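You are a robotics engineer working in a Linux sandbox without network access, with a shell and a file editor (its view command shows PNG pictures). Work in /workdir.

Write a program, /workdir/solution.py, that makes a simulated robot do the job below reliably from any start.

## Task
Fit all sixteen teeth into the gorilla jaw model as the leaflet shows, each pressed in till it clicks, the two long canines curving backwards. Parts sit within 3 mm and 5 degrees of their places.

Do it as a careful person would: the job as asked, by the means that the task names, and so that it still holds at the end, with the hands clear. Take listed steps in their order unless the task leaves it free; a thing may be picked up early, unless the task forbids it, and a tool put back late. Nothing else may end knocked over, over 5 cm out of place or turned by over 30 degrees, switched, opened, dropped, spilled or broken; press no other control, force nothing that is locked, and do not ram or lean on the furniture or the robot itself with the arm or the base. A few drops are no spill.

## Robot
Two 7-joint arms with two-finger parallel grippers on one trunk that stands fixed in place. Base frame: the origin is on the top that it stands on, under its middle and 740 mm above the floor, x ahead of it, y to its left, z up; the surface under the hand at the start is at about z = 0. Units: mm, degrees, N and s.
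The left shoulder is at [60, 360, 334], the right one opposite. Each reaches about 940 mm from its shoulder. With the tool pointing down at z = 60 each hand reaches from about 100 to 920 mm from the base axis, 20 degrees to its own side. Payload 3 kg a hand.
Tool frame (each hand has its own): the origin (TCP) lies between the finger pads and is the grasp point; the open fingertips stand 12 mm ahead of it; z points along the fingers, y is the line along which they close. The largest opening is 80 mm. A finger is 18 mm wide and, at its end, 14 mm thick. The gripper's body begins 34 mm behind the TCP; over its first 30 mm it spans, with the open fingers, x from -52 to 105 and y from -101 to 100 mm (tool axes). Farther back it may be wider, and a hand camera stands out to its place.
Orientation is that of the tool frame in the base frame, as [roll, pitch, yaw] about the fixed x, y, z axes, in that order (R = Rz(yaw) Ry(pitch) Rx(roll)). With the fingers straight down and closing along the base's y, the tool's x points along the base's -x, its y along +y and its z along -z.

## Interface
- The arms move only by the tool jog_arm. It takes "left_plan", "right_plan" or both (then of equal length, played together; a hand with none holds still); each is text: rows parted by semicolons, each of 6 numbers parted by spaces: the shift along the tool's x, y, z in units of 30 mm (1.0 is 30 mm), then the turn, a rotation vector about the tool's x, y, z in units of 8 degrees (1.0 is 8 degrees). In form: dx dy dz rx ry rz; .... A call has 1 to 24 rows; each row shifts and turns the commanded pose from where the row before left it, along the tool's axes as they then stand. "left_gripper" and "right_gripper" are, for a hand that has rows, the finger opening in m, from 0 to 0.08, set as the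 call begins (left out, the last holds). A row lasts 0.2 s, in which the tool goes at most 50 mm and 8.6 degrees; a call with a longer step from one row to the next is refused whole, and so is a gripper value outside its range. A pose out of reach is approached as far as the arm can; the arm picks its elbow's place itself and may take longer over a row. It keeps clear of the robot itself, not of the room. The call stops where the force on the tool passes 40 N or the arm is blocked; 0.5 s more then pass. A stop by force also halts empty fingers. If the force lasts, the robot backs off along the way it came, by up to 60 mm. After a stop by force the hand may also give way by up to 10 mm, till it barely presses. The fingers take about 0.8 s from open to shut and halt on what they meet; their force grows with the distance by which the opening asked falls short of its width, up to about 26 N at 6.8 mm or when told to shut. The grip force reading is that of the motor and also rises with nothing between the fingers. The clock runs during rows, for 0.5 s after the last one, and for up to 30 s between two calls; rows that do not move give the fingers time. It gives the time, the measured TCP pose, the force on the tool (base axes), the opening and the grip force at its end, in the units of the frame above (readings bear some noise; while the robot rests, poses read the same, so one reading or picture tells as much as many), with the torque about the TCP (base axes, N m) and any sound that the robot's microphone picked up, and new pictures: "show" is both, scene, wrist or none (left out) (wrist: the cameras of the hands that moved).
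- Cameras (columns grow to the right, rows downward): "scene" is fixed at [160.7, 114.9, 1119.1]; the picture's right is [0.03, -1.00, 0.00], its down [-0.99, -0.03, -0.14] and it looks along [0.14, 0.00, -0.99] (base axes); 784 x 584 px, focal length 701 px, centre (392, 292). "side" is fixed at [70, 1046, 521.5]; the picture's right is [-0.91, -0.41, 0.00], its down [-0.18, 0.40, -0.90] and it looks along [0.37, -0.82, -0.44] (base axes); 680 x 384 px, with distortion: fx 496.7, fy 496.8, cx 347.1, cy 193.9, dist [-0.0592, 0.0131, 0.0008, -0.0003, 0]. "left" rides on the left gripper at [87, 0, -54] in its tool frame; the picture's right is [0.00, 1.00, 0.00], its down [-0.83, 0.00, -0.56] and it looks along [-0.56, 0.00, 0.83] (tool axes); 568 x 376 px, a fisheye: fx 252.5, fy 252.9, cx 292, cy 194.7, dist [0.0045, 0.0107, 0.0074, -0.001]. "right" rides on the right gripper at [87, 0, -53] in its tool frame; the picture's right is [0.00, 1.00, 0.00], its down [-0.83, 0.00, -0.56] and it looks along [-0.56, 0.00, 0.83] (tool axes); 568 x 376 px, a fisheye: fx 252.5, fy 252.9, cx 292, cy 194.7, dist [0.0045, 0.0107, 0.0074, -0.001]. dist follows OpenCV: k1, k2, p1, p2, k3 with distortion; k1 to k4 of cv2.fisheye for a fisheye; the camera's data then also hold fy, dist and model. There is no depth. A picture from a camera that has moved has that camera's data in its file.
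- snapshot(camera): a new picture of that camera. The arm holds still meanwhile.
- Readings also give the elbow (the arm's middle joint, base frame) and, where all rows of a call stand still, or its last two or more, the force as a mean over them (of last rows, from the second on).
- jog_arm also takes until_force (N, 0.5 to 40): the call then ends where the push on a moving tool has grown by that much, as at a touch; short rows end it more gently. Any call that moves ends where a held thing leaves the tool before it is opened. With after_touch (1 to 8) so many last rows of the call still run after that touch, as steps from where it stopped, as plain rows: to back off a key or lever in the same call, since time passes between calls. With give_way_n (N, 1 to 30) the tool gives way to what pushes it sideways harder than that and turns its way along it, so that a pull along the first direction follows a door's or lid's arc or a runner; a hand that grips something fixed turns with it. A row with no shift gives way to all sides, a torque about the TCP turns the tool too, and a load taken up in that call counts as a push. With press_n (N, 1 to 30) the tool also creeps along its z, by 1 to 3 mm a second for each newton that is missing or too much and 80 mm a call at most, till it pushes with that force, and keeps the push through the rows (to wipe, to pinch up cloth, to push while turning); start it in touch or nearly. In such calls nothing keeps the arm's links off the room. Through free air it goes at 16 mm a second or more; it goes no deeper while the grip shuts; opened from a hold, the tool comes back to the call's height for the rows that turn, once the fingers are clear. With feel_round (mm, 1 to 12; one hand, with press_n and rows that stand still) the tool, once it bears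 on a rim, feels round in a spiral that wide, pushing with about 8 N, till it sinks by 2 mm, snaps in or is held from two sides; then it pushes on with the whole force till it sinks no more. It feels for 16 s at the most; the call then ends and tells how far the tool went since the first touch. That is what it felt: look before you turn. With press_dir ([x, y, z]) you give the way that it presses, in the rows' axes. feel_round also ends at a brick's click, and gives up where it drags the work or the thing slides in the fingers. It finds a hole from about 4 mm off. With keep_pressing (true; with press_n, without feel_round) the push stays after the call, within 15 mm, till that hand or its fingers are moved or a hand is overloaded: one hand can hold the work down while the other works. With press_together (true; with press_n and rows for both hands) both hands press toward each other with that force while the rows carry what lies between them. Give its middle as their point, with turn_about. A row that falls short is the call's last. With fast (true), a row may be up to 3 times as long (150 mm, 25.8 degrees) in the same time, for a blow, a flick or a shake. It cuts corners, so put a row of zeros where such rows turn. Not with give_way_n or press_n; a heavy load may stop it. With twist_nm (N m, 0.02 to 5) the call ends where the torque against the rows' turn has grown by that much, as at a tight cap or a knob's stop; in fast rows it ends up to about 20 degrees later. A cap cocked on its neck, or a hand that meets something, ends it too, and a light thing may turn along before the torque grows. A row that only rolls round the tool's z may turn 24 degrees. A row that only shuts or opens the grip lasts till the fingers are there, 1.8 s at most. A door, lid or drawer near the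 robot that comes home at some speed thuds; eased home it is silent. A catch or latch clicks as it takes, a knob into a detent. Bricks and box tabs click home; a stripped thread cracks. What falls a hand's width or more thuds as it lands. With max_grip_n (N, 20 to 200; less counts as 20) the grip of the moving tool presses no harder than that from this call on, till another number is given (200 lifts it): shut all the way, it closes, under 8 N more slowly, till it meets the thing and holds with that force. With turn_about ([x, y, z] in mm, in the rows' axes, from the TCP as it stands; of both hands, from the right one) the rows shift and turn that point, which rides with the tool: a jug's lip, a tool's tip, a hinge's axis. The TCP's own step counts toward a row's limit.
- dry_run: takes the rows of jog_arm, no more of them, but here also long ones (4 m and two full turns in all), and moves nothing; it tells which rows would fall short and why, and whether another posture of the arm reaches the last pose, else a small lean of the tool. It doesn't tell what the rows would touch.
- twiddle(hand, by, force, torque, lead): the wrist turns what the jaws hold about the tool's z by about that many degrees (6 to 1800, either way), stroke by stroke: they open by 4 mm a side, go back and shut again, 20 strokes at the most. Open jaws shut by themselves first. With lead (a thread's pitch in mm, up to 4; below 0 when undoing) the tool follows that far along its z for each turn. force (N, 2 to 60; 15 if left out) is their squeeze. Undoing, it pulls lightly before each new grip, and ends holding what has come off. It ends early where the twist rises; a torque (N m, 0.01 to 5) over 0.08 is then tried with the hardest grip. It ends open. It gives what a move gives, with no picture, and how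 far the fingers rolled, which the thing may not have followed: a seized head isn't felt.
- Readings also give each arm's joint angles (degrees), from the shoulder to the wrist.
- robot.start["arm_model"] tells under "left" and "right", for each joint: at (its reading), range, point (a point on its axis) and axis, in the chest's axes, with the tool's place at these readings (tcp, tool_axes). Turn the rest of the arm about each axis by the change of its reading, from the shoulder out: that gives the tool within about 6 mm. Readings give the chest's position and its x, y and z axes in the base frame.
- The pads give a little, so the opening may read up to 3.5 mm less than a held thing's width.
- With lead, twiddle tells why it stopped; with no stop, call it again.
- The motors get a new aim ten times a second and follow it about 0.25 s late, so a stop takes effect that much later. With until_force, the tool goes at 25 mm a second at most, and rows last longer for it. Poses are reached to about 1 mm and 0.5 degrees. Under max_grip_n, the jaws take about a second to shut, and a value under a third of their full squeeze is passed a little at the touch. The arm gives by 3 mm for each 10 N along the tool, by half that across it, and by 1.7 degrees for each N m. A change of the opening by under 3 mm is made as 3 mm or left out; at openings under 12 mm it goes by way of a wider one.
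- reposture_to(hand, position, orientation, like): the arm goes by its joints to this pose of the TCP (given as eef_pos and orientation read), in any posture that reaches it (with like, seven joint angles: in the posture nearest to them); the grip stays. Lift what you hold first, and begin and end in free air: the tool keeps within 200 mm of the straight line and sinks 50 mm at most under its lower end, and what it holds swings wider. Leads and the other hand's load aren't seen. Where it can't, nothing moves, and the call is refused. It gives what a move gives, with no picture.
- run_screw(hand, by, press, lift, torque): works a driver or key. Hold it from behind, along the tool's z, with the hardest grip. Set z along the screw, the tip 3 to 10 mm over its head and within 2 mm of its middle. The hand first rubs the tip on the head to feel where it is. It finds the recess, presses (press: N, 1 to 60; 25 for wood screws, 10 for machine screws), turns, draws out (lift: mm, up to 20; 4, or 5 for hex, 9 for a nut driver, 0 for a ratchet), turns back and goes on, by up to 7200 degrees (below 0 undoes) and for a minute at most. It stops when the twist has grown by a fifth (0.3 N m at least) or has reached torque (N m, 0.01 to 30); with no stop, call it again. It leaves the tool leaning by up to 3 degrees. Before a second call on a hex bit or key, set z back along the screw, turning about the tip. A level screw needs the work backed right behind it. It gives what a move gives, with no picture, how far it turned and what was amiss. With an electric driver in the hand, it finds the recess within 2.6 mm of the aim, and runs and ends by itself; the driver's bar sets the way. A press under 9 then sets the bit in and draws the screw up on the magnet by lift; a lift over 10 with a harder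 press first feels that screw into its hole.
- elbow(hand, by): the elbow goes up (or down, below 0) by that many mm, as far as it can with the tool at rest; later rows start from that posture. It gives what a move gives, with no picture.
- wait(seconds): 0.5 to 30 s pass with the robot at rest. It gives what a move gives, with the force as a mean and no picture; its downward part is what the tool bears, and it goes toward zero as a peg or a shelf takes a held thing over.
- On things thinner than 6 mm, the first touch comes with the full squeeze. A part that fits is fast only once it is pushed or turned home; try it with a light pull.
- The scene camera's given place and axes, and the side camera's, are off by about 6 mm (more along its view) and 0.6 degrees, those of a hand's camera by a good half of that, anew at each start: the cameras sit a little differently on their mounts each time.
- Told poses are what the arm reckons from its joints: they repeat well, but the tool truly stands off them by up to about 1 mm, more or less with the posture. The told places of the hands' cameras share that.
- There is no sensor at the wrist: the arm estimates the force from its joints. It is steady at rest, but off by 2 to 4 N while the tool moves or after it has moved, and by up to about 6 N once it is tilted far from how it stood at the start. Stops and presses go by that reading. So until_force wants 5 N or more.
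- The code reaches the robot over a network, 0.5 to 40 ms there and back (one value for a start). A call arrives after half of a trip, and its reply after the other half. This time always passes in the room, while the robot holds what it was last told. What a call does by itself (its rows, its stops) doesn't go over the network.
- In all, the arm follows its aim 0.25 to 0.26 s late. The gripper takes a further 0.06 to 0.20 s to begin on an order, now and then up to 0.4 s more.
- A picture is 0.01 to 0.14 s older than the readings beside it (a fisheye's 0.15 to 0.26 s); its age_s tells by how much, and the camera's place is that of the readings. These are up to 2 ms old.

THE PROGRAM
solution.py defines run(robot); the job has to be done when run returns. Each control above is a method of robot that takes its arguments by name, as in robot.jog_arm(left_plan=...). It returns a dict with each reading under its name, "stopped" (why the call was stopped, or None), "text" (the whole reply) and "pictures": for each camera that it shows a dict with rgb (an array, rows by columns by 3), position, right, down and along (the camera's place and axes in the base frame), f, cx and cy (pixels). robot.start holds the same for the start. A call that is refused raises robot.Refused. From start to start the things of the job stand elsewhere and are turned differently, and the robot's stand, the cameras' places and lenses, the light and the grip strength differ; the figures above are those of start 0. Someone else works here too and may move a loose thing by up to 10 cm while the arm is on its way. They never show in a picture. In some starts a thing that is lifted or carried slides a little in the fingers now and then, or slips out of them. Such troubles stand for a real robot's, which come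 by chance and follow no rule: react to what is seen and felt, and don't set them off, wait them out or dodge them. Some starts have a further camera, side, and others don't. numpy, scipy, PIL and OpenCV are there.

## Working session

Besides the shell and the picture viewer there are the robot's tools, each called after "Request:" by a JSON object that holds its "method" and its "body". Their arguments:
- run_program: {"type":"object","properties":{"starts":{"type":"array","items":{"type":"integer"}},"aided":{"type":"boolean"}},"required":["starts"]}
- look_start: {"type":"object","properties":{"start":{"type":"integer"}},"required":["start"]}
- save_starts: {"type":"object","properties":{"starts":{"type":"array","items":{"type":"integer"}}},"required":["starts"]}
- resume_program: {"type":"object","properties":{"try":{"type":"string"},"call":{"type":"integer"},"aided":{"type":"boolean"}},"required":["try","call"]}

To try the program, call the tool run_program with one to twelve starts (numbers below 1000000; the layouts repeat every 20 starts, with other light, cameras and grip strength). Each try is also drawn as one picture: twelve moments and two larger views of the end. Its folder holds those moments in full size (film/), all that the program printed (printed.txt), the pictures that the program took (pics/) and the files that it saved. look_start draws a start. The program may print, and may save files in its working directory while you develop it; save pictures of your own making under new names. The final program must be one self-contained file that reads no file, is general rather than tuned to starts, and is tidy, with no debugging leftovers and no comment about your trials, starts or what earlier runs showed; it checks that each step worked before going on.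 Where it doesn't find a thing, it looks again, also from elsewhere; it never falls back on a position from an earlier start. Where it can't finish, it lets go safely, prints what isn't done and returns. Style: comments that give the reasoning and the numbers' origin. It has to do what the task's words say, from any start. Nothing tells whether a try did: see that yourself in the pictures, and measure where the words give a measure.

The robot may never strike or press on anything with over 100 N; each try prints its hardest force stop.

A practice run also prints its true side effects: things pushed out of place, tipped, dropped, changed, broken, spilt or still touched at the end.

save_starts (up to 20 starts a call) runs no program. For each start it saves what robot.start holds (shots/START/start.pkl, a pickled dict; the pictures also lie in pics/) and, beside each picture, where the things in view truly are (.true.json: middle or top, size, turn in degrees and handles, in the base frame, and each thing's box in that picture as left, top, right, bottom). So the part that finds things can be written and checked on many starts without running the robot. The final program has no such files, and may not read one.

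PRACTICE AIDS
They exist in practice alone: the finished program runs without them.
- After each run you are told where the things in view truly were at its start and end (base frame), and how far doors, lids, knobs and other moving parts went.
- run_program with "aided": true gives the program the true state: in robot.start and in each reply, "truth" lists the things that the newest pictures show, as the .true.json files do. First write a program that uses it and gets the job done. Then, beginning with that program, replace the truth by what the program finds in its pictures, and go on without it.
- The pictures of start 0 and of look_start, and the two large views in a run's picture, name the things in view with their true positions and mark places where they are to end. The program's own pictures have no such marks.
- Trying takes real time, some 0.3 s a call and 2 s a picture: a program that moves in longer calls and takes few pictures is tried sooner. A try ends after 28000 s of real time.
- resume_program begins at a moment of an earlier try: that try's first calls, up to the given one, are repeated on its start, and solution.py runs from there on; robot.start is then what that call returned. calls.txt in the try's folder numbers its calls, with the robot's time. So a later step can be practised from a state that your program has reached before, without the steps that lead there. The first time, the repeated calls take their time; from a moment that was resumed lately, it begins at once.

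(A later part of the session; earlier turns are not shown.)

View /workdir/runs/034_start64/film.png

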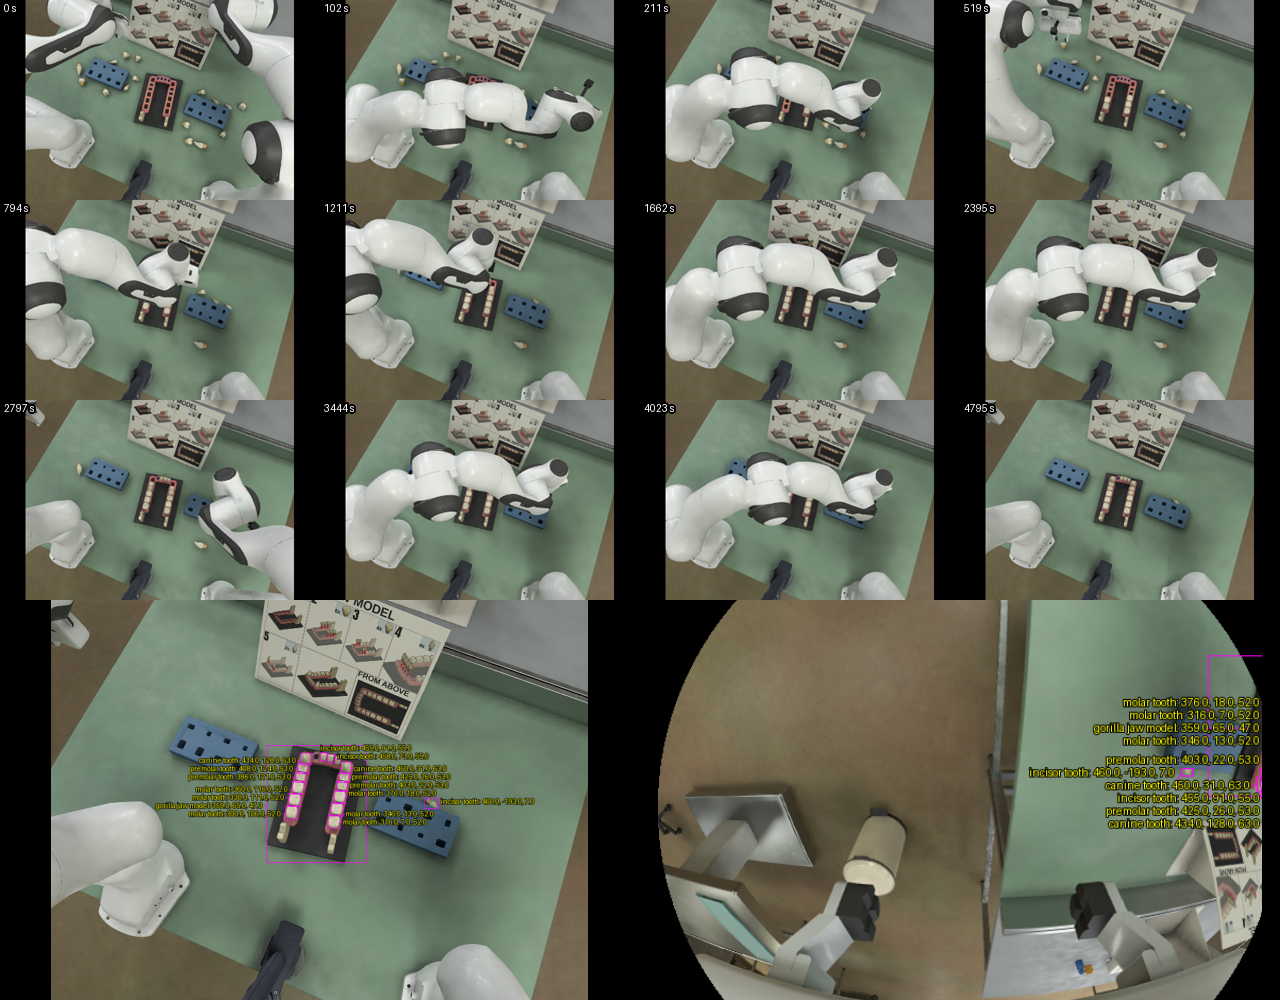

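```bash
cd /workdir && cat dev/rp.py && cat dev/dbg.py && ls runs/034_start64 | head -20
```

```text
import pickle,sys,time
exec(open('/workdir/dev/core.py').read())
sys.path.insert(0,'/workdir/dev'); import geo
np.set_printoptions(precision=1,suppress=True,linewidth=200)
def load(run):
    L=pickle.load(open(f'/workdir/runs/{run}/log.pkl','rb'))
    for d in L['pics']:
        if isinstance(d['pic']['rgb'],tuple): d['pic']['rgb']=np.memmap(f'/workdir/runs/{run}/rgb.bin',np.uint8,'r',d['pic']['rgb'][0],d['pic']['rgb'][1])
    return L
def mkworld(d):
    H=lambda hs:[Hole(*h) for h in hs]
    w=World(Jaw(d['jaw'][0],d['jaw'][1],H(d['jaw'][2])),[Rack(r[0],r[1],H(r[2])) for r in d['racks']],Leaflet(*d['leaflet'][:2],[]))
    w.fitted=[w.jaw.holes[i] for i in d['fitted']]; w.teeth=[Tooth(*t) for t in d['teeth']]; w.strays=list(d['strays']); w.span=d.get('span',[-460,690])
    return w
def restore(L,i,world=None):
    d=L['pics'][i]
    class Rb:
        start=dict(L['start'],pictures={c:dict(position=np.zeros(3)) for c in ('left','right')}); Refused=RuntimeError
        def snapshot(s,camera): return dict(pictures={camera:d['pic']})
    job=Job(Rb()); rd=job.arms[0].readings; rd.update(d['read'])
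    for a in job.arms:
        a.aim=a.pose(); a.mount=d['mount'][a.name]; own=[e for e in L['pics'] if e['cam']==a.name][:8]
        if 'eye' in d: a.eye=d['eye'][a.name]; a.mat=d['mat'][a.name]
        else:
            a.eye=np.mean([(e['pic']['position']-np.array(e['read'][a.name+'_eef_pos']))@Rotation.from_euler('xyz',e['read'][a.name+'_orientation'],degrees=True).as_matrix() for e in own],0)
            a.mat=mat_colour(own[0]['pic']['rgb'].astype(np.float32))
    job.world=mkworld(world or d['world']) if d['world'] else None; job.planner=Planner(job.world,job.arms)
    arm=job.arms[d['cam']=='right']
    return job,arm,(arm.look() if d['cam']!='scene' else View(d['pic']))
def overlay(v,teeth,strays=(),sc=1.5,fixtures=()):
    im=np.clip(cv2.resize(v.rgb,None,fx=sc,fy=sc,interpolation=cv2.INTER_CUBIC),0,255)
    def dots(P,c):
        for u in (v.project(P)+.5)*sc-.5:
            if abs(u).max()<5000: cv2.circle(im,(int(round(u[0])),int(round(u[1]))),0,c,-1)
    for t in teeth:
        if not v.frames(t.p,-20) or v.sight(t.p)<.5: continue
        dots(Sketch(v,t).edges(2,[])[0],(255,0,255))
        u=v.project(t.middle)*sc; cv2.putText(im,t.kind[0],(int(u[0]),int(u[1])),0,.5,(0,0,0),1)
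    for f in fixtures:
        for h in f.holes: dots(f.place(hole_border(f,h)[0]),(255,255,0))
        dots(f.place(border(0,0,f.HALF,f.BLOCKS[0,1,2],30,1)[0]),(255,255,0))
    for s in strays:
        u=v.project(s[:3])*sc; cv2.circle(im,(int(u[0]),int(u[1])),int(s[3]*v.sight(s[:3])*sc),(255,0,0),1)
    return im
def centre(t): V=t.shape.vertices; return t.p+t.R@((V.max(0)+V.min(0))/2)
def after(L,i): return L['pics'][i+1]['world'] if i+1<len(L['pics']) else L['world']
def show(run,idx,out='/workdir/v/o.png',cols=2,sc=1.25,crop=None):
    L=load(run); ims=[]
    for i in idx:
        job,arm,v=restore(L,i,after(L,i)); w=job.world
        im=overlay(v,w.teeth,w.strays,sc,w.fixtures)
        if crop: im=im[int(crop[1]*sc):int(crop[3]*sc),int(crop[0]*sc):int(crop[2]*sc)].copy()
        cv2.putText(im,str(i),(5,15),0,.5,(255,255,0),1); ims.append(im)
    geo.save(out,geo.tile(ims,cols))
def why(job,stops,without):
    w,P=job.world,job.planner; ob=w.obstacles(without); out=[]
    rooms=np.array([hand_room(ob,s.boxes(),s.R,s.p) for s in stops]); st=[s for s,r in zip(stops,rooms) if r>=0]
    out.append(f'n={len(stops)} room={len(st)} (max {rooms.max(initial=-99):.1f})')
    for arm in job.arms if st else ():
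        R,p=np.array([s.R for s in st]),np.array([s.p for s in st]); hover, high = p + np.clip(TRAVEL - p[:, 2:], 0, HOVER) * UP, arm.above(R, p)
        q,a=arm.solve(R,p); q1,c=arm.solve(R,hover,q); q2,b=arm.solve(R,high,q1)
        ok=np.isfinite(a); ok1=ok&np.isfinite(c); ok2=ok1&np.isfinite(b); ok3=ok2&(a+b+c<21)
        tall=ob[ob[:,2]+ob[:,3]>45]
        lk=np.array([link_room(tall,np.array([x,y]))>0 for x,y in zip(arm.balls(q),arm.balls(q2))])&ok3
        pk=np.array([link_room(P.parked[arm],np.array([x,y]))>0 for s,x,y in zip(st,arm.balls(q),arm.balls(q2))])&lk
        al=np.vstack([tall,P.parked[arm]])
        hd=np.array([all(hand_room(al,s.boxes(),s.R,way)>0 for way in (h,(2*v+h)/3)) for s,h,v in zip(st,high,hover)])&pk
        out.append(f'{arm.name[0]}: ik {ok.sum()} hover {ok1.sum()} high {ok2.sum()} strain {ok3.sum()} link {lk.sum()} park {pk.sum()} hand {hd.sum()}')
    return ' | '.join(out)
if __name__=='__main__':
    show(sys.argv[1],[int(a) for a in sys.argv[2].split(',')],cols=int(sys.argv[3]) if len(sys.argv)>3 else 2,sc=float(sys.argv[4]) if len(sys.argv)>4 else 1.25,crop=[int(a) for a in sys.argv[5].split(',')] if len(sys.argv)>5 else None)


# ---- DEBUG WRAPPER (development only)
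import pickle, time, traceback, resource
np.set_printoptions(precision=1, suppress=True, linewidth=250)
STOP_AFTER = None
FIRST = None
UPSIDE = 0
DRAGS = 0
import builtins; print0 = builtins.print
class _Done(Exception): pass
def run(robot):
    log = open('log.txt', 'w'); pics = []
    class Spy:
        Refused = robot.Refused; start = robot.start
        def __getattr__(s, name):
            def call(**kw):
                r = getattr(robot, name)(**kw); s.n += 1
                if name == 'snapshot':
                    cam = kw['camera']; tr = r.get('truth')
                    if tr is not None: s.truth = tr
                    w = job.world
                    pics.append(dict(cam=cam, n=s.n, pic=dict(r['pictures'][cam], rgb=stash(r['pictures'][cam]['rgb'])), truth=tr, where=[f.name for f in traceback.extract_stack()[-7:-1]],
                        read={k: v for k, v in {**job.arms[0].readings, **r}.items() if k not in ('pictures', 'text', 'arm_model', 'truth')}, eye={a.name: a.eye for a in job.arms}, mat={a.name: a.mat for a in job.arms},
                        mount={a.name: a.mount.copy() for a in job.arms}, world=dump(w)))
                    say(f'   [{s.n}] pic {len(pics)-1} {cam}')
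                else:
                    h = 'left' if 'left_plan' in kw or kw.get('hand') == 'left' else 'right'
                    if r['stopped'] or r.get('heard') or s.verbose:
                        say(f"   [{s.n}] {name} {h} p={np.array(r[h+'_eef_pos'])} F={np.array(r[h+'_contact_force'])} gap={r[h+'_finger_gap']} heard={r.get('heard')} stop={r['stopped']}")
                return r
            return call
    raw = open('rgb.bin', 'wb')
    def stash(a):
        at = raw.tell(); raw.write(np.ascontiguousarray(a, np.uint8).tobytes()); raw.flush(); return (at, a.shape)
    def dump(w):
        if w is None: return None
        f = lambda x: (x.yaw, x.p.copy(), [(h.kind, h.x, h.y, h.yaw) for h in x.holes])
        return dict(jaw=f(w.jaw), racks=[f(r) for r in w.racks], leaflet=f(w.leaflet), fitted=[w.jaw.holes.index(h) for h in w.fitted],
                    teeth=[(t.kind, t.R, t.p, t.floor, t.trust, t.failures) for t in w.teeth], strays=list(w.strays), furniture=w.furniture, span=w.span)
    def say(*a): print0(*a, file=log, flush=True)
    spy = Spy(); spy.__dict__.update(n=0, verbose=False, truth=None)
    job = Job(spy); said = []
    def hush(*a):
        said.append(a); say('PRINT', *a)
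        if len(said) < 7 or not a[0].startswith('Beginning'): print0(*a)
    globals()['print'] = hush
    confirm0 = Arm.confirm
    def confirm(a, reply):
        aim = a.aim
        try: confirm0(a, reply)
        except Setback:
            say('  SHORT', spy.n, a.name, 'aim', aim[1], 'is', a.pose()[1], 'turn', turn_of(a.pose()[0].T @ aim[0]), 'q', a.read('joint angles'), '|', reply['text'][:420].replace('\n', ' ')); raise
    Arm.confirm = confirm
    def tstr(t): return f'{t.kind} mid={t.middle} tilt={t.tilt:.0f} head={bearing(t.R[:,2]):.0f} floor={t.floor} trust={t.trust:.2f} fail={t.failures}'
    def sstr(s): return f'{s.arm.name} p={s.p} lean={angle_between(-s.R[:,2],UP):.0f} slack={s.slack} w={s.hold.width:.1f} cost={s.cost:.1f} drop={s.drop:.1f}' + (f' hole=({s.hole.x:.0f},{s.hole.y:.0f})' if s.hole else '')
    def err(t, fix=None):
        tr = [x for x in spy.truth or [] if 'tooth' in x['name']]
        if not tr: return ''
        V = t.shape.vertices; c = t.p + t.R @ ((V.max(0) + V.min(0)) / 2); x = min(tr, key=lambda x: length(c - x['centre']))
        return f" | err={c - x['centre']} true {x['name'][0]} tilt={x['tilt']}"
    def wrap(name, before=None, after=None):
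        f = getattr(job, name)
        def g(*a, **k):
            if before: before(*a, **k)
            try: r = f(*a, **k)
            except Setback as e:
                if name in ('advance', 'let_go', 'look_at', 'inspect', 'survey'): say('!! SETBACK', name, e)
                raise
            finally:
                if name == 'advance': spy.verbose = False
            if after: after(r, *a, **k)
            return r
        setattr(job, name, g)
    def begin(s, plan):
        import inspect
        m = inspect.currentframe().f_back.f_back.f_locals['move']; n = getattr(getattr(m, 'func', m), '__name__')
    wrap('approach', begin)
    wrap('advance', after=lambda r, *a: (r or say('!! SETBACK advance no move'), (_ for _ in ()).throw(_Done()) if STOP_AFTER and len(job.world.fitted) >= STOP_AFTER else None))
    wrap('take', after=lambda r, s: say('  took', tstr(s.tooth), sstr(s), 'gap', s.arm.read('finger_gap'), err(s.tooth)))
    def brought(r, *a): say('  bring', sstr(r)); spy.verbose = True
    wrap('bring', after=brought)
    held0 = find_held
    def held(view, g, R, p, gap):
        pics[-1]['held'] = (g.kind, g.R, g.p); t = held0(view, g, R, p, gap)
        say('  in hand: shift', (t.middle - g.middle) @ R, 'turn', turn_of(t.R @ g.R.T) @ R, 'support %.2f' % Sketch(view, t).support(view.evidence)[1], err(t)); return t
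    globals()['find_held'] = held
    wrap('inspect', after=lambda r: say('  inspected', len(job.world.fitted)))
    st = {}
    wrap('refresh', lambda v, f, p: st.update(p=f.p, yaw=f.yaw), lambda r, v, f, p: say('  refresh', type(f).__name__, r, f.p - st['p'], '%.2f' % (f.yaw - st['yaw'])))
    def surveyed(r):
        w = job.world; say('survey: jaw', w.jaw.p, w.jaw.yaw, 'mounts', [a.mount for a in job.arms], 'holes', [''.join(h.kind[0].upper() if h.yaw else h.kind[0] for h in r.holes) for r in w.racks], 'strays', len(w.strays))
        for t in w.teeth: say('   ', tstr(t))
        if FIRST:
            job.seek()
            for kind, xy, n in FIRST:
                t = min((t for t in w.teeth if t.kind == kind), key=lambda t: length(t.middle[:2] - xy))
                for o in w.teeth: o.failures = 0 if o is t else 20
                for _ in range(n):
                    try: job.let_go(); job.seek(); job.advance(kind)
                    except Setback as e: print0(e); job.planner.rethink()
            raise _Done()
        if DRAGS:
            job.seek(); P = job.planner; rng = np.random.default_rng(int(w.jaw.p[0] * 100))
            for n, t0 in enumerate(list(w.teeth) * DRAGS):
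                t = min(w.teeth, key=lambda t: length(t.middle - t0.middle) + 100 * (t.kind != t0.kind))
                lean = (0, 0, 15, 30, 45, 60)[rng.integers(6)]; P.rethink(); P.doubt = 4; press = rng.random() < .75
                plan = lambda seen: [s for s in P.drags(seen) if bool(s.press) == press and abs(angle_between(-s.R[:, 2], UP) - lean) < 3]
                st_ = plan(t)
                if st_ and t.tilt > 30:
                    def go(move=job.drag):
                        s = job.approach(min(st_, key=lambda s: s.cost), plan); say('  PRESS' if s.press else '  RAKE'); move(s)
                    try: go(); spy.verbose = False; job.seek()
                    except Setback as e: say(e)
            raise _Done()
        if UPSIDE:
            job.seek(); P = job.planner
            for _ in range(UPSIDE):
                for t in [t for t in w.teeth if t.kind == 'molar' and 30 < t.tilt < 135]:
                    pl = P.clearings(t.p, t)[:40:4]
                    tg = lambda h: [replace(s, cost=s.cost - s.tooth.tilt / 4) for s in topple_stops('molar', pl, h) if s.tooth.tilt > 135]
                    hs = lambda t: [h for h in level_holds(t, (45,)) if list(tg(h))]
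                    plan = lambda seen: P.pairs(seen, hs, tg, job.arms); move = partial(job.shift, targets=tg); st_ = plan(t)
                    if st_:
                        def go(move=move): move(job.approach(min(st_, key=lambda s: s.cost), plan))
                        try: go()
                        except Setback as e: print0(e); job.let_go()
                        break
            for t in w.teeth:
                if t.kind == 'molar': t.trust = 0
            job.fit_all('molar'); raise _Done()
        if STOP_AFTER == 0: job.seek(); raise _Done()
    wrap('survey', after=surveyed); wrap('let_go'); wrap('look_at')
    try: job.run()
    except _Done: pass
    except Exception: print0(traceback.format_exc()[-300:]); say(traceback.format_exc())
    finally:
        pickle.dump(dict(pics=pics, world=dump(job.world), start={k: v for k, v in robot.start.items() if k != 'pictures'}), open('log.pkl', 'wb'))
        globals()['find_held'] = held0; Arm.confirm = confirm0; print0('calls', spy.n, 'pics', len(pics), 'fitted', len(job.world.fitted), 'cpu %.0f' % time.process_time(), 'MB', resource.getrusage(0).ru_maxrss >> 10)
calls.txt
film
film.png
log.pkl
log.txt
pics
printed.txt
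rgb.bin
solution.py
```

```bash
cd /workdir && cat src/c_view.py
```

```text
# ---------------------------------------------------------------- pictures

# Colours as log(R/G), log(B/G) and log brightness, each less the mat's own: that
# takes out the light and the camera's cast. Mean and spread of each material.
PALETTE = [
    ("mat", (0, 0, -.1), (.03, .035, .3)),
    ("rack", (-.13, .33, -.25), (.07, .06, .3)),
    ("gum", (.65, .14, 0), (.15, .07, .3)),
    ("dark", (.12, .15, -1.1), (.15, .15, .35)),
    ("grey", (.16, .15, .1), (.03, .025, .35)),
    ("ivory", (.18, .07, .25), (.035, .04, .3)),
    ("ivory", (.14, -.04, -.4), (.04, .04, .35)),  # in shade, lit by the mat
    ("root", (.28, -.16, .05), (.05, .08, .3)),
    ("root", (.23, -.22, -.35), (.05, .06, .3)),
    ("yellow", (.33, -.55, -.1), (.06, .2, .3)),
    ("green", (-.22, -.2, -.4), (.12, .08, .3)),
    ("blue", (-.3, .5, -.5), (.1, .1, .3)),
    ("red", (.8, -.02, -.4), (.2, .08, .3)),
]
TIPS = ("yellow", "green", "blue", "red")
LABELS = ("none", "under", "ivory", "root") + TIPS


def colours(rgb):
    logs = np.log(cv2.GaussianBlur(rgb, (0, 0), .6) + 8)  # the 8 quiets the grain of dark pixels
    return np.dstack([logs[..., 0] - logs[..., 1], logs[..., 2] - logs[..., 1], logs.mean(-1)])


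def mat_colour(rgb):
    """The commonest greenish colour in a picture that looks down on the table."""
    pixels = colours(rgb)[::4, ::4].reshape(-1, 3)
    pixels = pixels[(pixels[:, 0] < -.02) & (pixels[:, 1] < -.02) & (pixels[:, 2] > 3.7)]  # greenish and lit
    if len(pixels) < 100:
        raise Setback("the picture shows next to nothing of the mat")
    mat = np.median(pixels, 0)
    for _ in range(3):
        mat = np.median(pixels[np.argsort(length(pixels[:, :2] - mat[:2]))[:len(pixels) // 2]], 0)
    return mat


def classify(rgb, mat):
    """For each material, how likely each pixel is to show it."""
    pixels, odds = colours(rgb), {}
    for name, mean, spread in PALETTE:
        off = (pixels - np.float32(mat + mean)) / np.float32(spread)
        density = (1 + np.einsum("ijk,ijk->ij", off, off) / 5) ** -4 / np.float32(np.prod(spread))  # long-tailed
        odds[name] = odds.get(name, 0) + density
    total = sum(odds.values())
    return {name: value / total for name, value in odds.items()}


def sample(image, uv):
    uv = uv.astype(np.float32)
    return cv2.remap(image, uv[..., 0], uv[..., 1], cv2.INTER_LINEAR)


def blocked(eye, points, solids):
    """Which points lie behind or inside the solids, each a pose and boxes in its frame."""
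    hit = np.zeros(len(points), bool)
    for R, p, boxes in solids:
        start = (eye - p) @ R
        shares = (boxes[:, :, None] - start) / ((points - eye) @ R + 1e-9)
        enter, leave = shares.min(1).max(-1), shares.max(1).min(-1)
        hit |= ((enter < leave) & (enter < .99) & (leave > 0)).any(0)
    return hit


class View:
    """A picture with its camera. mount is the camera's shift and turn from its told place."""

    def __init__(self, picture, mount=np.zeros(6), mat=None):
        self.rgb = picture["rgb"].astype(np.float32)
        self.told_p = np.array(picture["position"], float)
        self.told_R = Rotation.from_matrix(np.c_[picture["right"], picture["down"], picture["along"]]).as_matrix()
        self.focal = np.array([picture["f"], picture.get("fy", picture["f"])])
        self.centre = np.array([picture["cx"], picture["cy"]])
        self.fisheye = np.r_[picture["dist"][::-1], 1] if picture.get("model") == "fisheye" else None
        self.remount(mount)
        self.mat = mat_colour(self.rgb) if mat is None else mat
        self.shows = shows = classify(self.rgb, self.mat)
        self.hand = []  # the hand's own solids, where it is in the picture
        # What a pixel says for (above 0) or against each label of a drawn tooth. Another tooth
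        # colour counts little against it, for blur mixes them, and so does a rack, which may hide it.
        tips = sum(shows[name] for name in TIPS)
        base = .7 * (shows["ivory"] + shows["root"] + shows["rack"] + shows["grey"]) - 1
        self.evidence = np.dstack([0 * base, 0 * base] + [base + .7 * tips + 1.3 * shows[n] for n in LABELS[2:4]]
                                  + [base - 2 * tips + 6 * shows[n] for n in TIPS])

    def remount(self, mount):
        self.R, self.p = self.told_R @ turn(mount[3:]), self.told_p + self.told_R @ mount[:3]

    def project(self, points):
        local = (points - self.p) @ self.R
        if self.fisheye is None:
            return local[..., :2] / local[..., 2:] * self.focal + self.centre
        radius = length(local[..., :2]) + 1e-9
        angle = np.arctan2(radius, local[..., 2])
        scale = angle * np.polyval(self.fisheye, angle * angle) / radius
        return local[..., :2] * scale[..., None] * self.focal + self.centre

    def ray(self, uv):
        flat = (uv - self.centre) / self.focal
        radius = length(flat)[..., None] + 1e-9
        angle = np.arctan(radius) if self.fisheye is None else radius
        for _ in range(0 if self.fisheye is None else 6):
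            angle = radius / np.polyval(self.fisheye, angle * angle)
        return np.concatenate([flat / radius * np.sin(angle), np.cos(angle)], -1) @ self.R.T

    def on_level(self, uv, z):
        ray = self.ray(uv)
        return self.p + ray * (z - self.p[2]) / np.minimum(ray[..., 2:], -1e-3)

    def sight(self, points):
        """Pixels per mm."""
        return self.focal[0] / length(points - self.p)

    def frames(self, points, margin=6):
        uv, (height, width) = self.project(points), self.rgb.shape[:2]
        inside = ((uv > margin) & (uv < np.array([width, height]) - margin)).all(-1)
        if self.fisheye is not None:  # the image circle's rim, and the hand's body at the bottom
            inside &= (length(uv - self.centre) < 275 - margin) & (uv[..., 1] < .9 * height - margin)
        return inside

    def plain(self, tooth, solids):
        """The share of a tooth's crown that is in plain view."""
        points = tooth.skin()[tooth.shape.skin[:, 2] > 2][::4]
        return (self.frames(points) & ~blocked(self.p, points, solids + self.hand)).mean()

    def slopes(self, points, normals):
        """How far each point's pixel goes along its normal for a step along x, y and z."""
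        return ((self.project(points[:, None] + .01 * np.eye(3)) - self.project(points)[:, None])
                * normals[:, None]).sum(-1) / .01

    def scan(self, image, uv, normals, reach):
        """The image along short lines across an edge, in quarter pixels, with 3 px extra each end."""
        return sample(image, uv[:, None] + np.arange(-4 * reach - 12, 4 * reach + 13)[:, None] / 4 * normals[:, None])


def peaks(strength, gate):
    """On each scan line, the offset (px) and strength of the best step that the gate lets pass."""
    rows, middle = np.arange(len(strength)), strength.shape[1] // 2
    best = (strength * gate)[:, 12:-12].argmax(1) + 12
    for _ in range(4):  # the gate only picks the step; its place is the strength's own peak
        best = best + np.sign(strength[rows, best + 1] - strength[rows, best - 1]).astype(int) * (
            np.maximum(strength[rows, best + 1], strength[rows, best - 1]) > strength[rows, best])
    before, top, after = (strength[rows, best + i] for i in (-1, 0, 1))
    fine = np.clip((before - after) / np.minimum(2 * (before - 2 * top + after), -1e-6), -1, 1)
    return (best - middle + fine) / 4, np.where(top >= np.maximum(before, after), top * gate[rows, best], 0)


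def steps_in(profile):
    """Change per pixel along scan lines."""
    return 4 * ndimage.gaussian_filter1d(profile, 2.5, axis=1, order=1)


def edge_weight(off, reach):
    """Edges are good to about half a pixel; those far off are likely something else's."""
    return 4 / (1 + (off / (.25 * reach)) ** 2)


# ---------------------------------------------------------------- finding teeth

def draw(shape, uv, eye_z, size):
    """Labels of a tooth whose vertices fall on uv, far pieces first, and each piece's outline."""
    if eye_z > 0:
        order = shape.tip, "root", "ivory"
    elif eye_z > shape.vertices[0, 2]:
        order = shape.tip, "ivory", "under", "root"
    else:
        order = "ivory", "under", "root", shape.tip
    image, hulls = np.zeros(size[::-1], np.uint8), []
    for depth, name in enumerate(order):
        for colour, first, last in zip(shape.colours, shape.starts, shape.starts[1:]):
            if colour == name:
                hull = cv2.convexHull(uv[first:last].astype(np.float32), returnPoints=False)[:, 0] + first
                cv2.fillConvexPoly(image, np.round(uv[hull] * 16).astype(np.int32), LABELS.index(name), shift=4)
                hulls.append((hull, LABELS.index(name), [0] + [LABELS.index(n) for n in order[:depth]]))
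    return image, hulls


class Sketch:
    """A tooth as a view would show it, drawn three times as fine as the picture."""

    def __init__(self, view, tooth):
        self.view, self.tooth = view, tooth
        self.points = tooth.shape.vertices @ tooth.R.T + tooth.p
        self.uv = view.project(self.points)
        self.corner = np.floor(self.uv.min(0)) - 4
        size = (3 * (self.uv.max(0) - self.corner + 4)).astype(int)
        eye_z = (view.p - tooth.p) @ tooth.R[:, 2]
        self.image, self.hulls = draw(tooth.shape, 3 * (self.uv - self.corner), eye_z, size)

    def pixels(self):
        """Rows, columns and labels of the picture's pixels that it covers."""
        rows, columns = np.nonzero(self.image[::3, ::3])
        labels = self.image[3 * rows, 3 * columns]
        rows, columns = rows + int(self.corner[1]), columns + int(self.corner[0])
        keep = (rows >= 0) & (rows < self.view.rgb.shape[0]) & (columns >= 0) & (columns < self.view.rgb.shape[1])
        return rows[keep], columns[keep], labels[keep]

    def support(self, evidence):
        """The evidence for it, summed (in square mm) and as a mean."""
        values = evidence[self.pixels()]
        return values.sum() / self.view.sight(self.tooth.p) ** 2, values.sum() / max(len(values), 1)

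    def edges(self, reach, solids):
        """Points on its visible borders, their normals, the way to the picture's edge, and if there is one."""
        def label_at(uv):
            return self.image[tuple(np.round(3 * (uv - self.corner)).astype(int).T[::-1])]

        found = []
        for hull, label, behind in self.hulls:
            sides = self.uv[np.roll(hull, -1)] - self.uv[hull]
            run = np.cumsum(length(sides))
            marks = np.arange(1, run[-1], 2.5)
            i = np.searchsorted(run, marks)
            share = 1 - (run[i] - marks)[:, None] / length(sides[i])[:, None]
            uv, normals = self.uv[hull[i]] + share * sides[i], unit(sides[i])[:, ::-1] * (1, -1)
            seen = ((label_at(uv - .8 * normals) == label) & np.isin(label_at(uv + .5 * normals), behind)
                    & (label_at(uv + 2 * normals) != label) & (label > 1))
            points = self.points[hull[i]] * (1 - share) + self.points[np.roll(hull, -1)[i]] * share
            found.append((points[seen], normals[seen], np.full(seen.sum(), label)))
        points, normals, labels = map(np.concatenate, zip(*found))
        view = self.view
        seen = view.frames(points, 3) & ~blocked(view.p, points, solids)
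        points, normals, labels = points[seen], normals[seen], labels[seen]
        if not len(points):
            return points, normals, np.zeros(0), np.zeros(0, bool)
        uv = view.project(points)
        colour = view.scan(view.rgb, uv, normals, reach)
        grey = colour.mean(-1, keepdims=True)  # hue counts more: shadows change only the grey
        strength = length(steps_in(np.concatenate([grey, 2.5 * (colour - grey)], -1)))
        own = np.zeros_like(strength)
        for label in set(labels):
            these = labels == label
            own[these] = view.scan(view.shows[LABELS[label]], uv[these], normals[these], reach)
        # A true border has the piece's colour 2 px inside and something else 2 px outside.
        off, strength = peaks(strength, (.3 + np.roll(own, 8, 1)) * (1.3 - np.roll(own, -8, 1)) / 1.69)
        return points, normals, off, strength > 1.5


def fit_tooth(view, guess, spread, solids=(), axes=np.eye(3), reaches=(5, 4, 3, 2, 2)):
    """Move a tooth till its outline lies on the picture's edges.

    spread tells how far it may be from the guess, along and about the axes.
    Returns the tooth and the share of its outline that has an edge within a pixel or 0.6 mm.
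    """
    tooth, frame = guess, np.kron(np.eye(2), axes)
    prior = frame @ np.diag(1 / np.square(spread)) @ frame.T
    for reach in reaches:
        points, normals, off, found = Sketch(view, tooth).edges(reach, [*solids, *view.hand])
        slopes = view.slopes(points, normals)
        J = np.hstack([slopes, np.radians(np.cross(points - tooth.middle, slopes))])
        weight = found * edge_weight(off, reach) / 4  # neighbouring points err alike: four count as one
        back = np.r_[guess.middle - tooth.middle, turn_of(guess.R @ tooth.R.T)]
        change = np.linalg.solve(prior + J.T @ (J * weight[:, None]), prior @ back + J.T @ (weight * off))
        met = (found & (abs(off) < max(1, .6 * view.sight(tooth.p)))).sum() / max(len(off), 15)
        tooth = tooth.turned(turn(change[3:]), tooth.middle).moved(np.eye(3), change[:3])
    return tooth, met


LYING = (8, 8, .8, 5, 5, 20)      # only its place on the floor and its heading are open
STANDING = (1, 1, .4, 3, 3, 3)    # the play of a tooth in its hole
JAMMED = (2, 2, 2, 8, 8, 15)      # with only its root's tip in it
PROPPED = (8, 8, 3, 15, 15, 20)   # with one end on something else
FAINT = .65                       # pixels per mm under which the kinds can't be told apart


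class Finder:
    """Finds lying teeth by comparing the picture with drawings of every way that they can lie."""
    CELL, SIDE, SHIFT = 2., 41, 6  # drawings of 41 cells of 2 mm hold a canine; they slide 6 cells each way

    def __init__(self):
        self.poses, self.banks = [], {}
        for kind, shape in SHAPES.items():
            for (tilt, roll), heading in itertools.product(shape.rests, range(0, 360, 15)):
                R = rz(heading) @ rx(tilt) @ rz(roll)
                p = -shape.waist * R[:, 2] * (1, 1, 0) - (shape.vertices @ R[2]).min() * UP
                self.poses.append(Tooth(kind, R, p))

    def bank(self, slope):
        """The drawings as seen along +y, looking down by slope."""
        if slope not in self.banks:
            axes, images = rx(-90 - slope), []
            for tooth in self.poses:
                uv = (tooth.shape.vertices @ tooth.R.T + tooth.p - tooth.middle) @ axes[:, :2] / self.CELL
                images.append(draw(tooth.shape, uv + self.SIDE // 2, -axes[:, 2] @ tooth.R[:, 2], (self.SIDE,) * 2)[0])
            self.banks[slope] = np.array(images)[:, None] == np.arange(2, len(LABELS))[:, None, None]
        return np.float32(self.banks[slope].reshape(len(self.poses), -1))

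    def guesses(self, view, evidence, pixel, floor):
        """The drawings that best explain the picture round a pixel, as teeth on that floor."""
        ray = view.ray(pixel)
        facing, slope = rz(bearing(ray) - 90), np.degrees(np.arcsin(-ray[2]))
        axes = (facing @ rx(-90 - slope))[:, :2]
        cells = np.arange(-(self.SIDE // 2) - self.SHIFT, self.SIDE // 2 + self.SHIFT + 1) * self.CELL
        plane = view.on_level(pixel, floor + 12) + np.dstack(np.meshgrid(cells, cells)) @ axes.T
        uv = view.project(plane)
        patch = np.array([sample(np.ascontiguousarray(evidence[..., i]), uv) for i in range(2, len(LABELS))])
        windows = np.lib.stride_tricks.sliding_window_view(patch, (self.SIDE, self.SIDE), (1, 2))
        count = 2 * self.SHIFT + 1
        scores = windows.transpose(1, 2, 0, 3, 4).reshape(count * count, -1) @ self.bank(15 * round(slope / 15)).T
        picked = []
        for i in np.argsort(-scores.max(0)):
            tooth = self.poses[i]
            if len(picked) == 5 or scores[:, i].max() < .6 * scores.max():
                break
            # A few unlike ones: no more than three of a kind, and none that only differs by a step in heading.
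            alike = [t for t in picked if t.kind == tooth.kind]
            if len(alike) < 3 and all(length(turn_of(facing @ tooth.R @ t.R.T)) > 32 for t in alike):
                row, column = np.array(divmod(scores[:, i].argmax(), count)) + self.SIDE // 2
                middle = view.on_level(uv[row, column], floor + tooth.middle[2])
                picked.append(replace(tooth.moved(facing, middle - tooth.middle), floor=floor))
        return picked

    def find(self, view, world, known):
        """The loose teeth in a view, save the known ones, and balls for what looks like tooth but fits none."""
        evidence, teeth, strays = view.evidence.copy(), [], []
        left = cv2.morphologyEx(np.uint8(view.shows["ivory"] > .5), cv2.MORPH_OPEN, np.ones((3, 3))) > 0
        points = view.on_level(np.argwhere(left)[:, ::-1], 0)
        pale = world.pale_solids()
        before = [tooth.solid(2) for tooth in world.teeth if view.plain(tooth, pale) > .5]  # ivory on ivory
        left[left] = (world.on_table(points) & (view.sight(points) > FAINT) & view.frames(points)
                      & ~blocked(view.p, points, view.hand)
                      & (~blocked(view.p, points, pale) | blocked(view.p, points, before)))

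        def explain(tooth):
            rows, columns, _ = Sketch(view, tooth).pixels()
            evidence[rows, columns] = np.minimum(evidence[rows, columns], -.2)
            covered = np.zeros(left.shape, np.uint8)
            covered[rows, columns] = 1
            left[cv2.dilate(covered, np.ones((5, 5))) > 0] = False

        for tooth in known:
            explain(tooth)
        for _ in range(40):
            untried = np.uint8(left)
            for stray in strays:
                radius = int(stray[3] * view.sight(stray[:3]))
                cv2.circle(untried, np.int32(view.project(stray[:3])).tolist(), radius, 0, -1)
            # Begin at the thickest patch of ivory; even an incisor on its side is 10 mm wide.
            depth = cv2.distanceTransform(untried, cv2.DIST_L2, 3)
            if depth.max() < 2.5:
                break
            pixel = np.array(np.unravel_index(depth.argmax(), depth.shape)[::-1])
            floors = world.floors(view, pixel)
            spot = view.on_level(pixel, max(floors) + 12)
            if depth.max() > 3 * view.sight(spot):
                behind = view.on_level(pixel[None], 0)
                lying = [t for t in world.teeth if t.tilt >= 30 and blocked(view.p, behind, [t.solid(2)])]
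                lying += [guess for floor in floors for guess in self.guesses(view, evidence, pixel, floor)]
                tooth = self.best_fit(view, evidence, world.standing(view, pixel), lying, world)
                if tooth is None:
                    strays.append(np.r_[spot, depth.max() / view.sight(spot) + 4])
                    continue
                teeth.append(tooth)
                explain(tooth)
                strays = [stray for stray in strays if length(stray[:3] - spot) > 45]  # these may make sense now
            left &= cv2.circle(np.zeros(left.shape, np.uint8), pixel.tolist(), int(depth.max()) + 2, 1, -1) == 0
        return teeth, strays

    @staticmethod
    def best_fit(view, evidence, standing, lying, world):
        """The guess that fits best, if any does. A rare way to stand or lie must fit much better than the usual."""
        jammed = [t.turned(rz(yaw), t.p).moved(np.eye(3), 3 * UP) for t in standing for yaw in (-40, 0, 40, 90)]
        propped = [t.turned(turn(by * unit(np.cross(UP, t.R[:, 2]) + 1e-9)), t.middle).moved(np.eye(3), 3 * UP)
                   for t in lying for by in (-50, -25, 25, 50)]
        best, best_score, best_met, solids = None, 0, 0, world.solids()
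        for guesses, spread, odds, least in ((standing, STANDING, 1, .5), (lying, LYING, 1, .5),
                                             (jammed, JAMMED, .7, .5), (propped, PROPPED, .7, .8)):
            for guess in guesses if guesses is not propped or best_met < least else ():
                tooth, met = fit_tooth(view, guess, spread, solids, reaches=(4, 3, 2, 2))
                (total, mean), seen = Sketch(view, tooth).support(evidence), view.plain(tooth, solids) ** 2
                if mean > .3 * seen and met > least and odds * total * met > best_score and world.has_room(tooth):
                    best, best_score, best_met = tooth, odds * total * met, met
                    tooth.trust = float(view.sight(tooth.p) * met ** 2 * seen)
        return best
```

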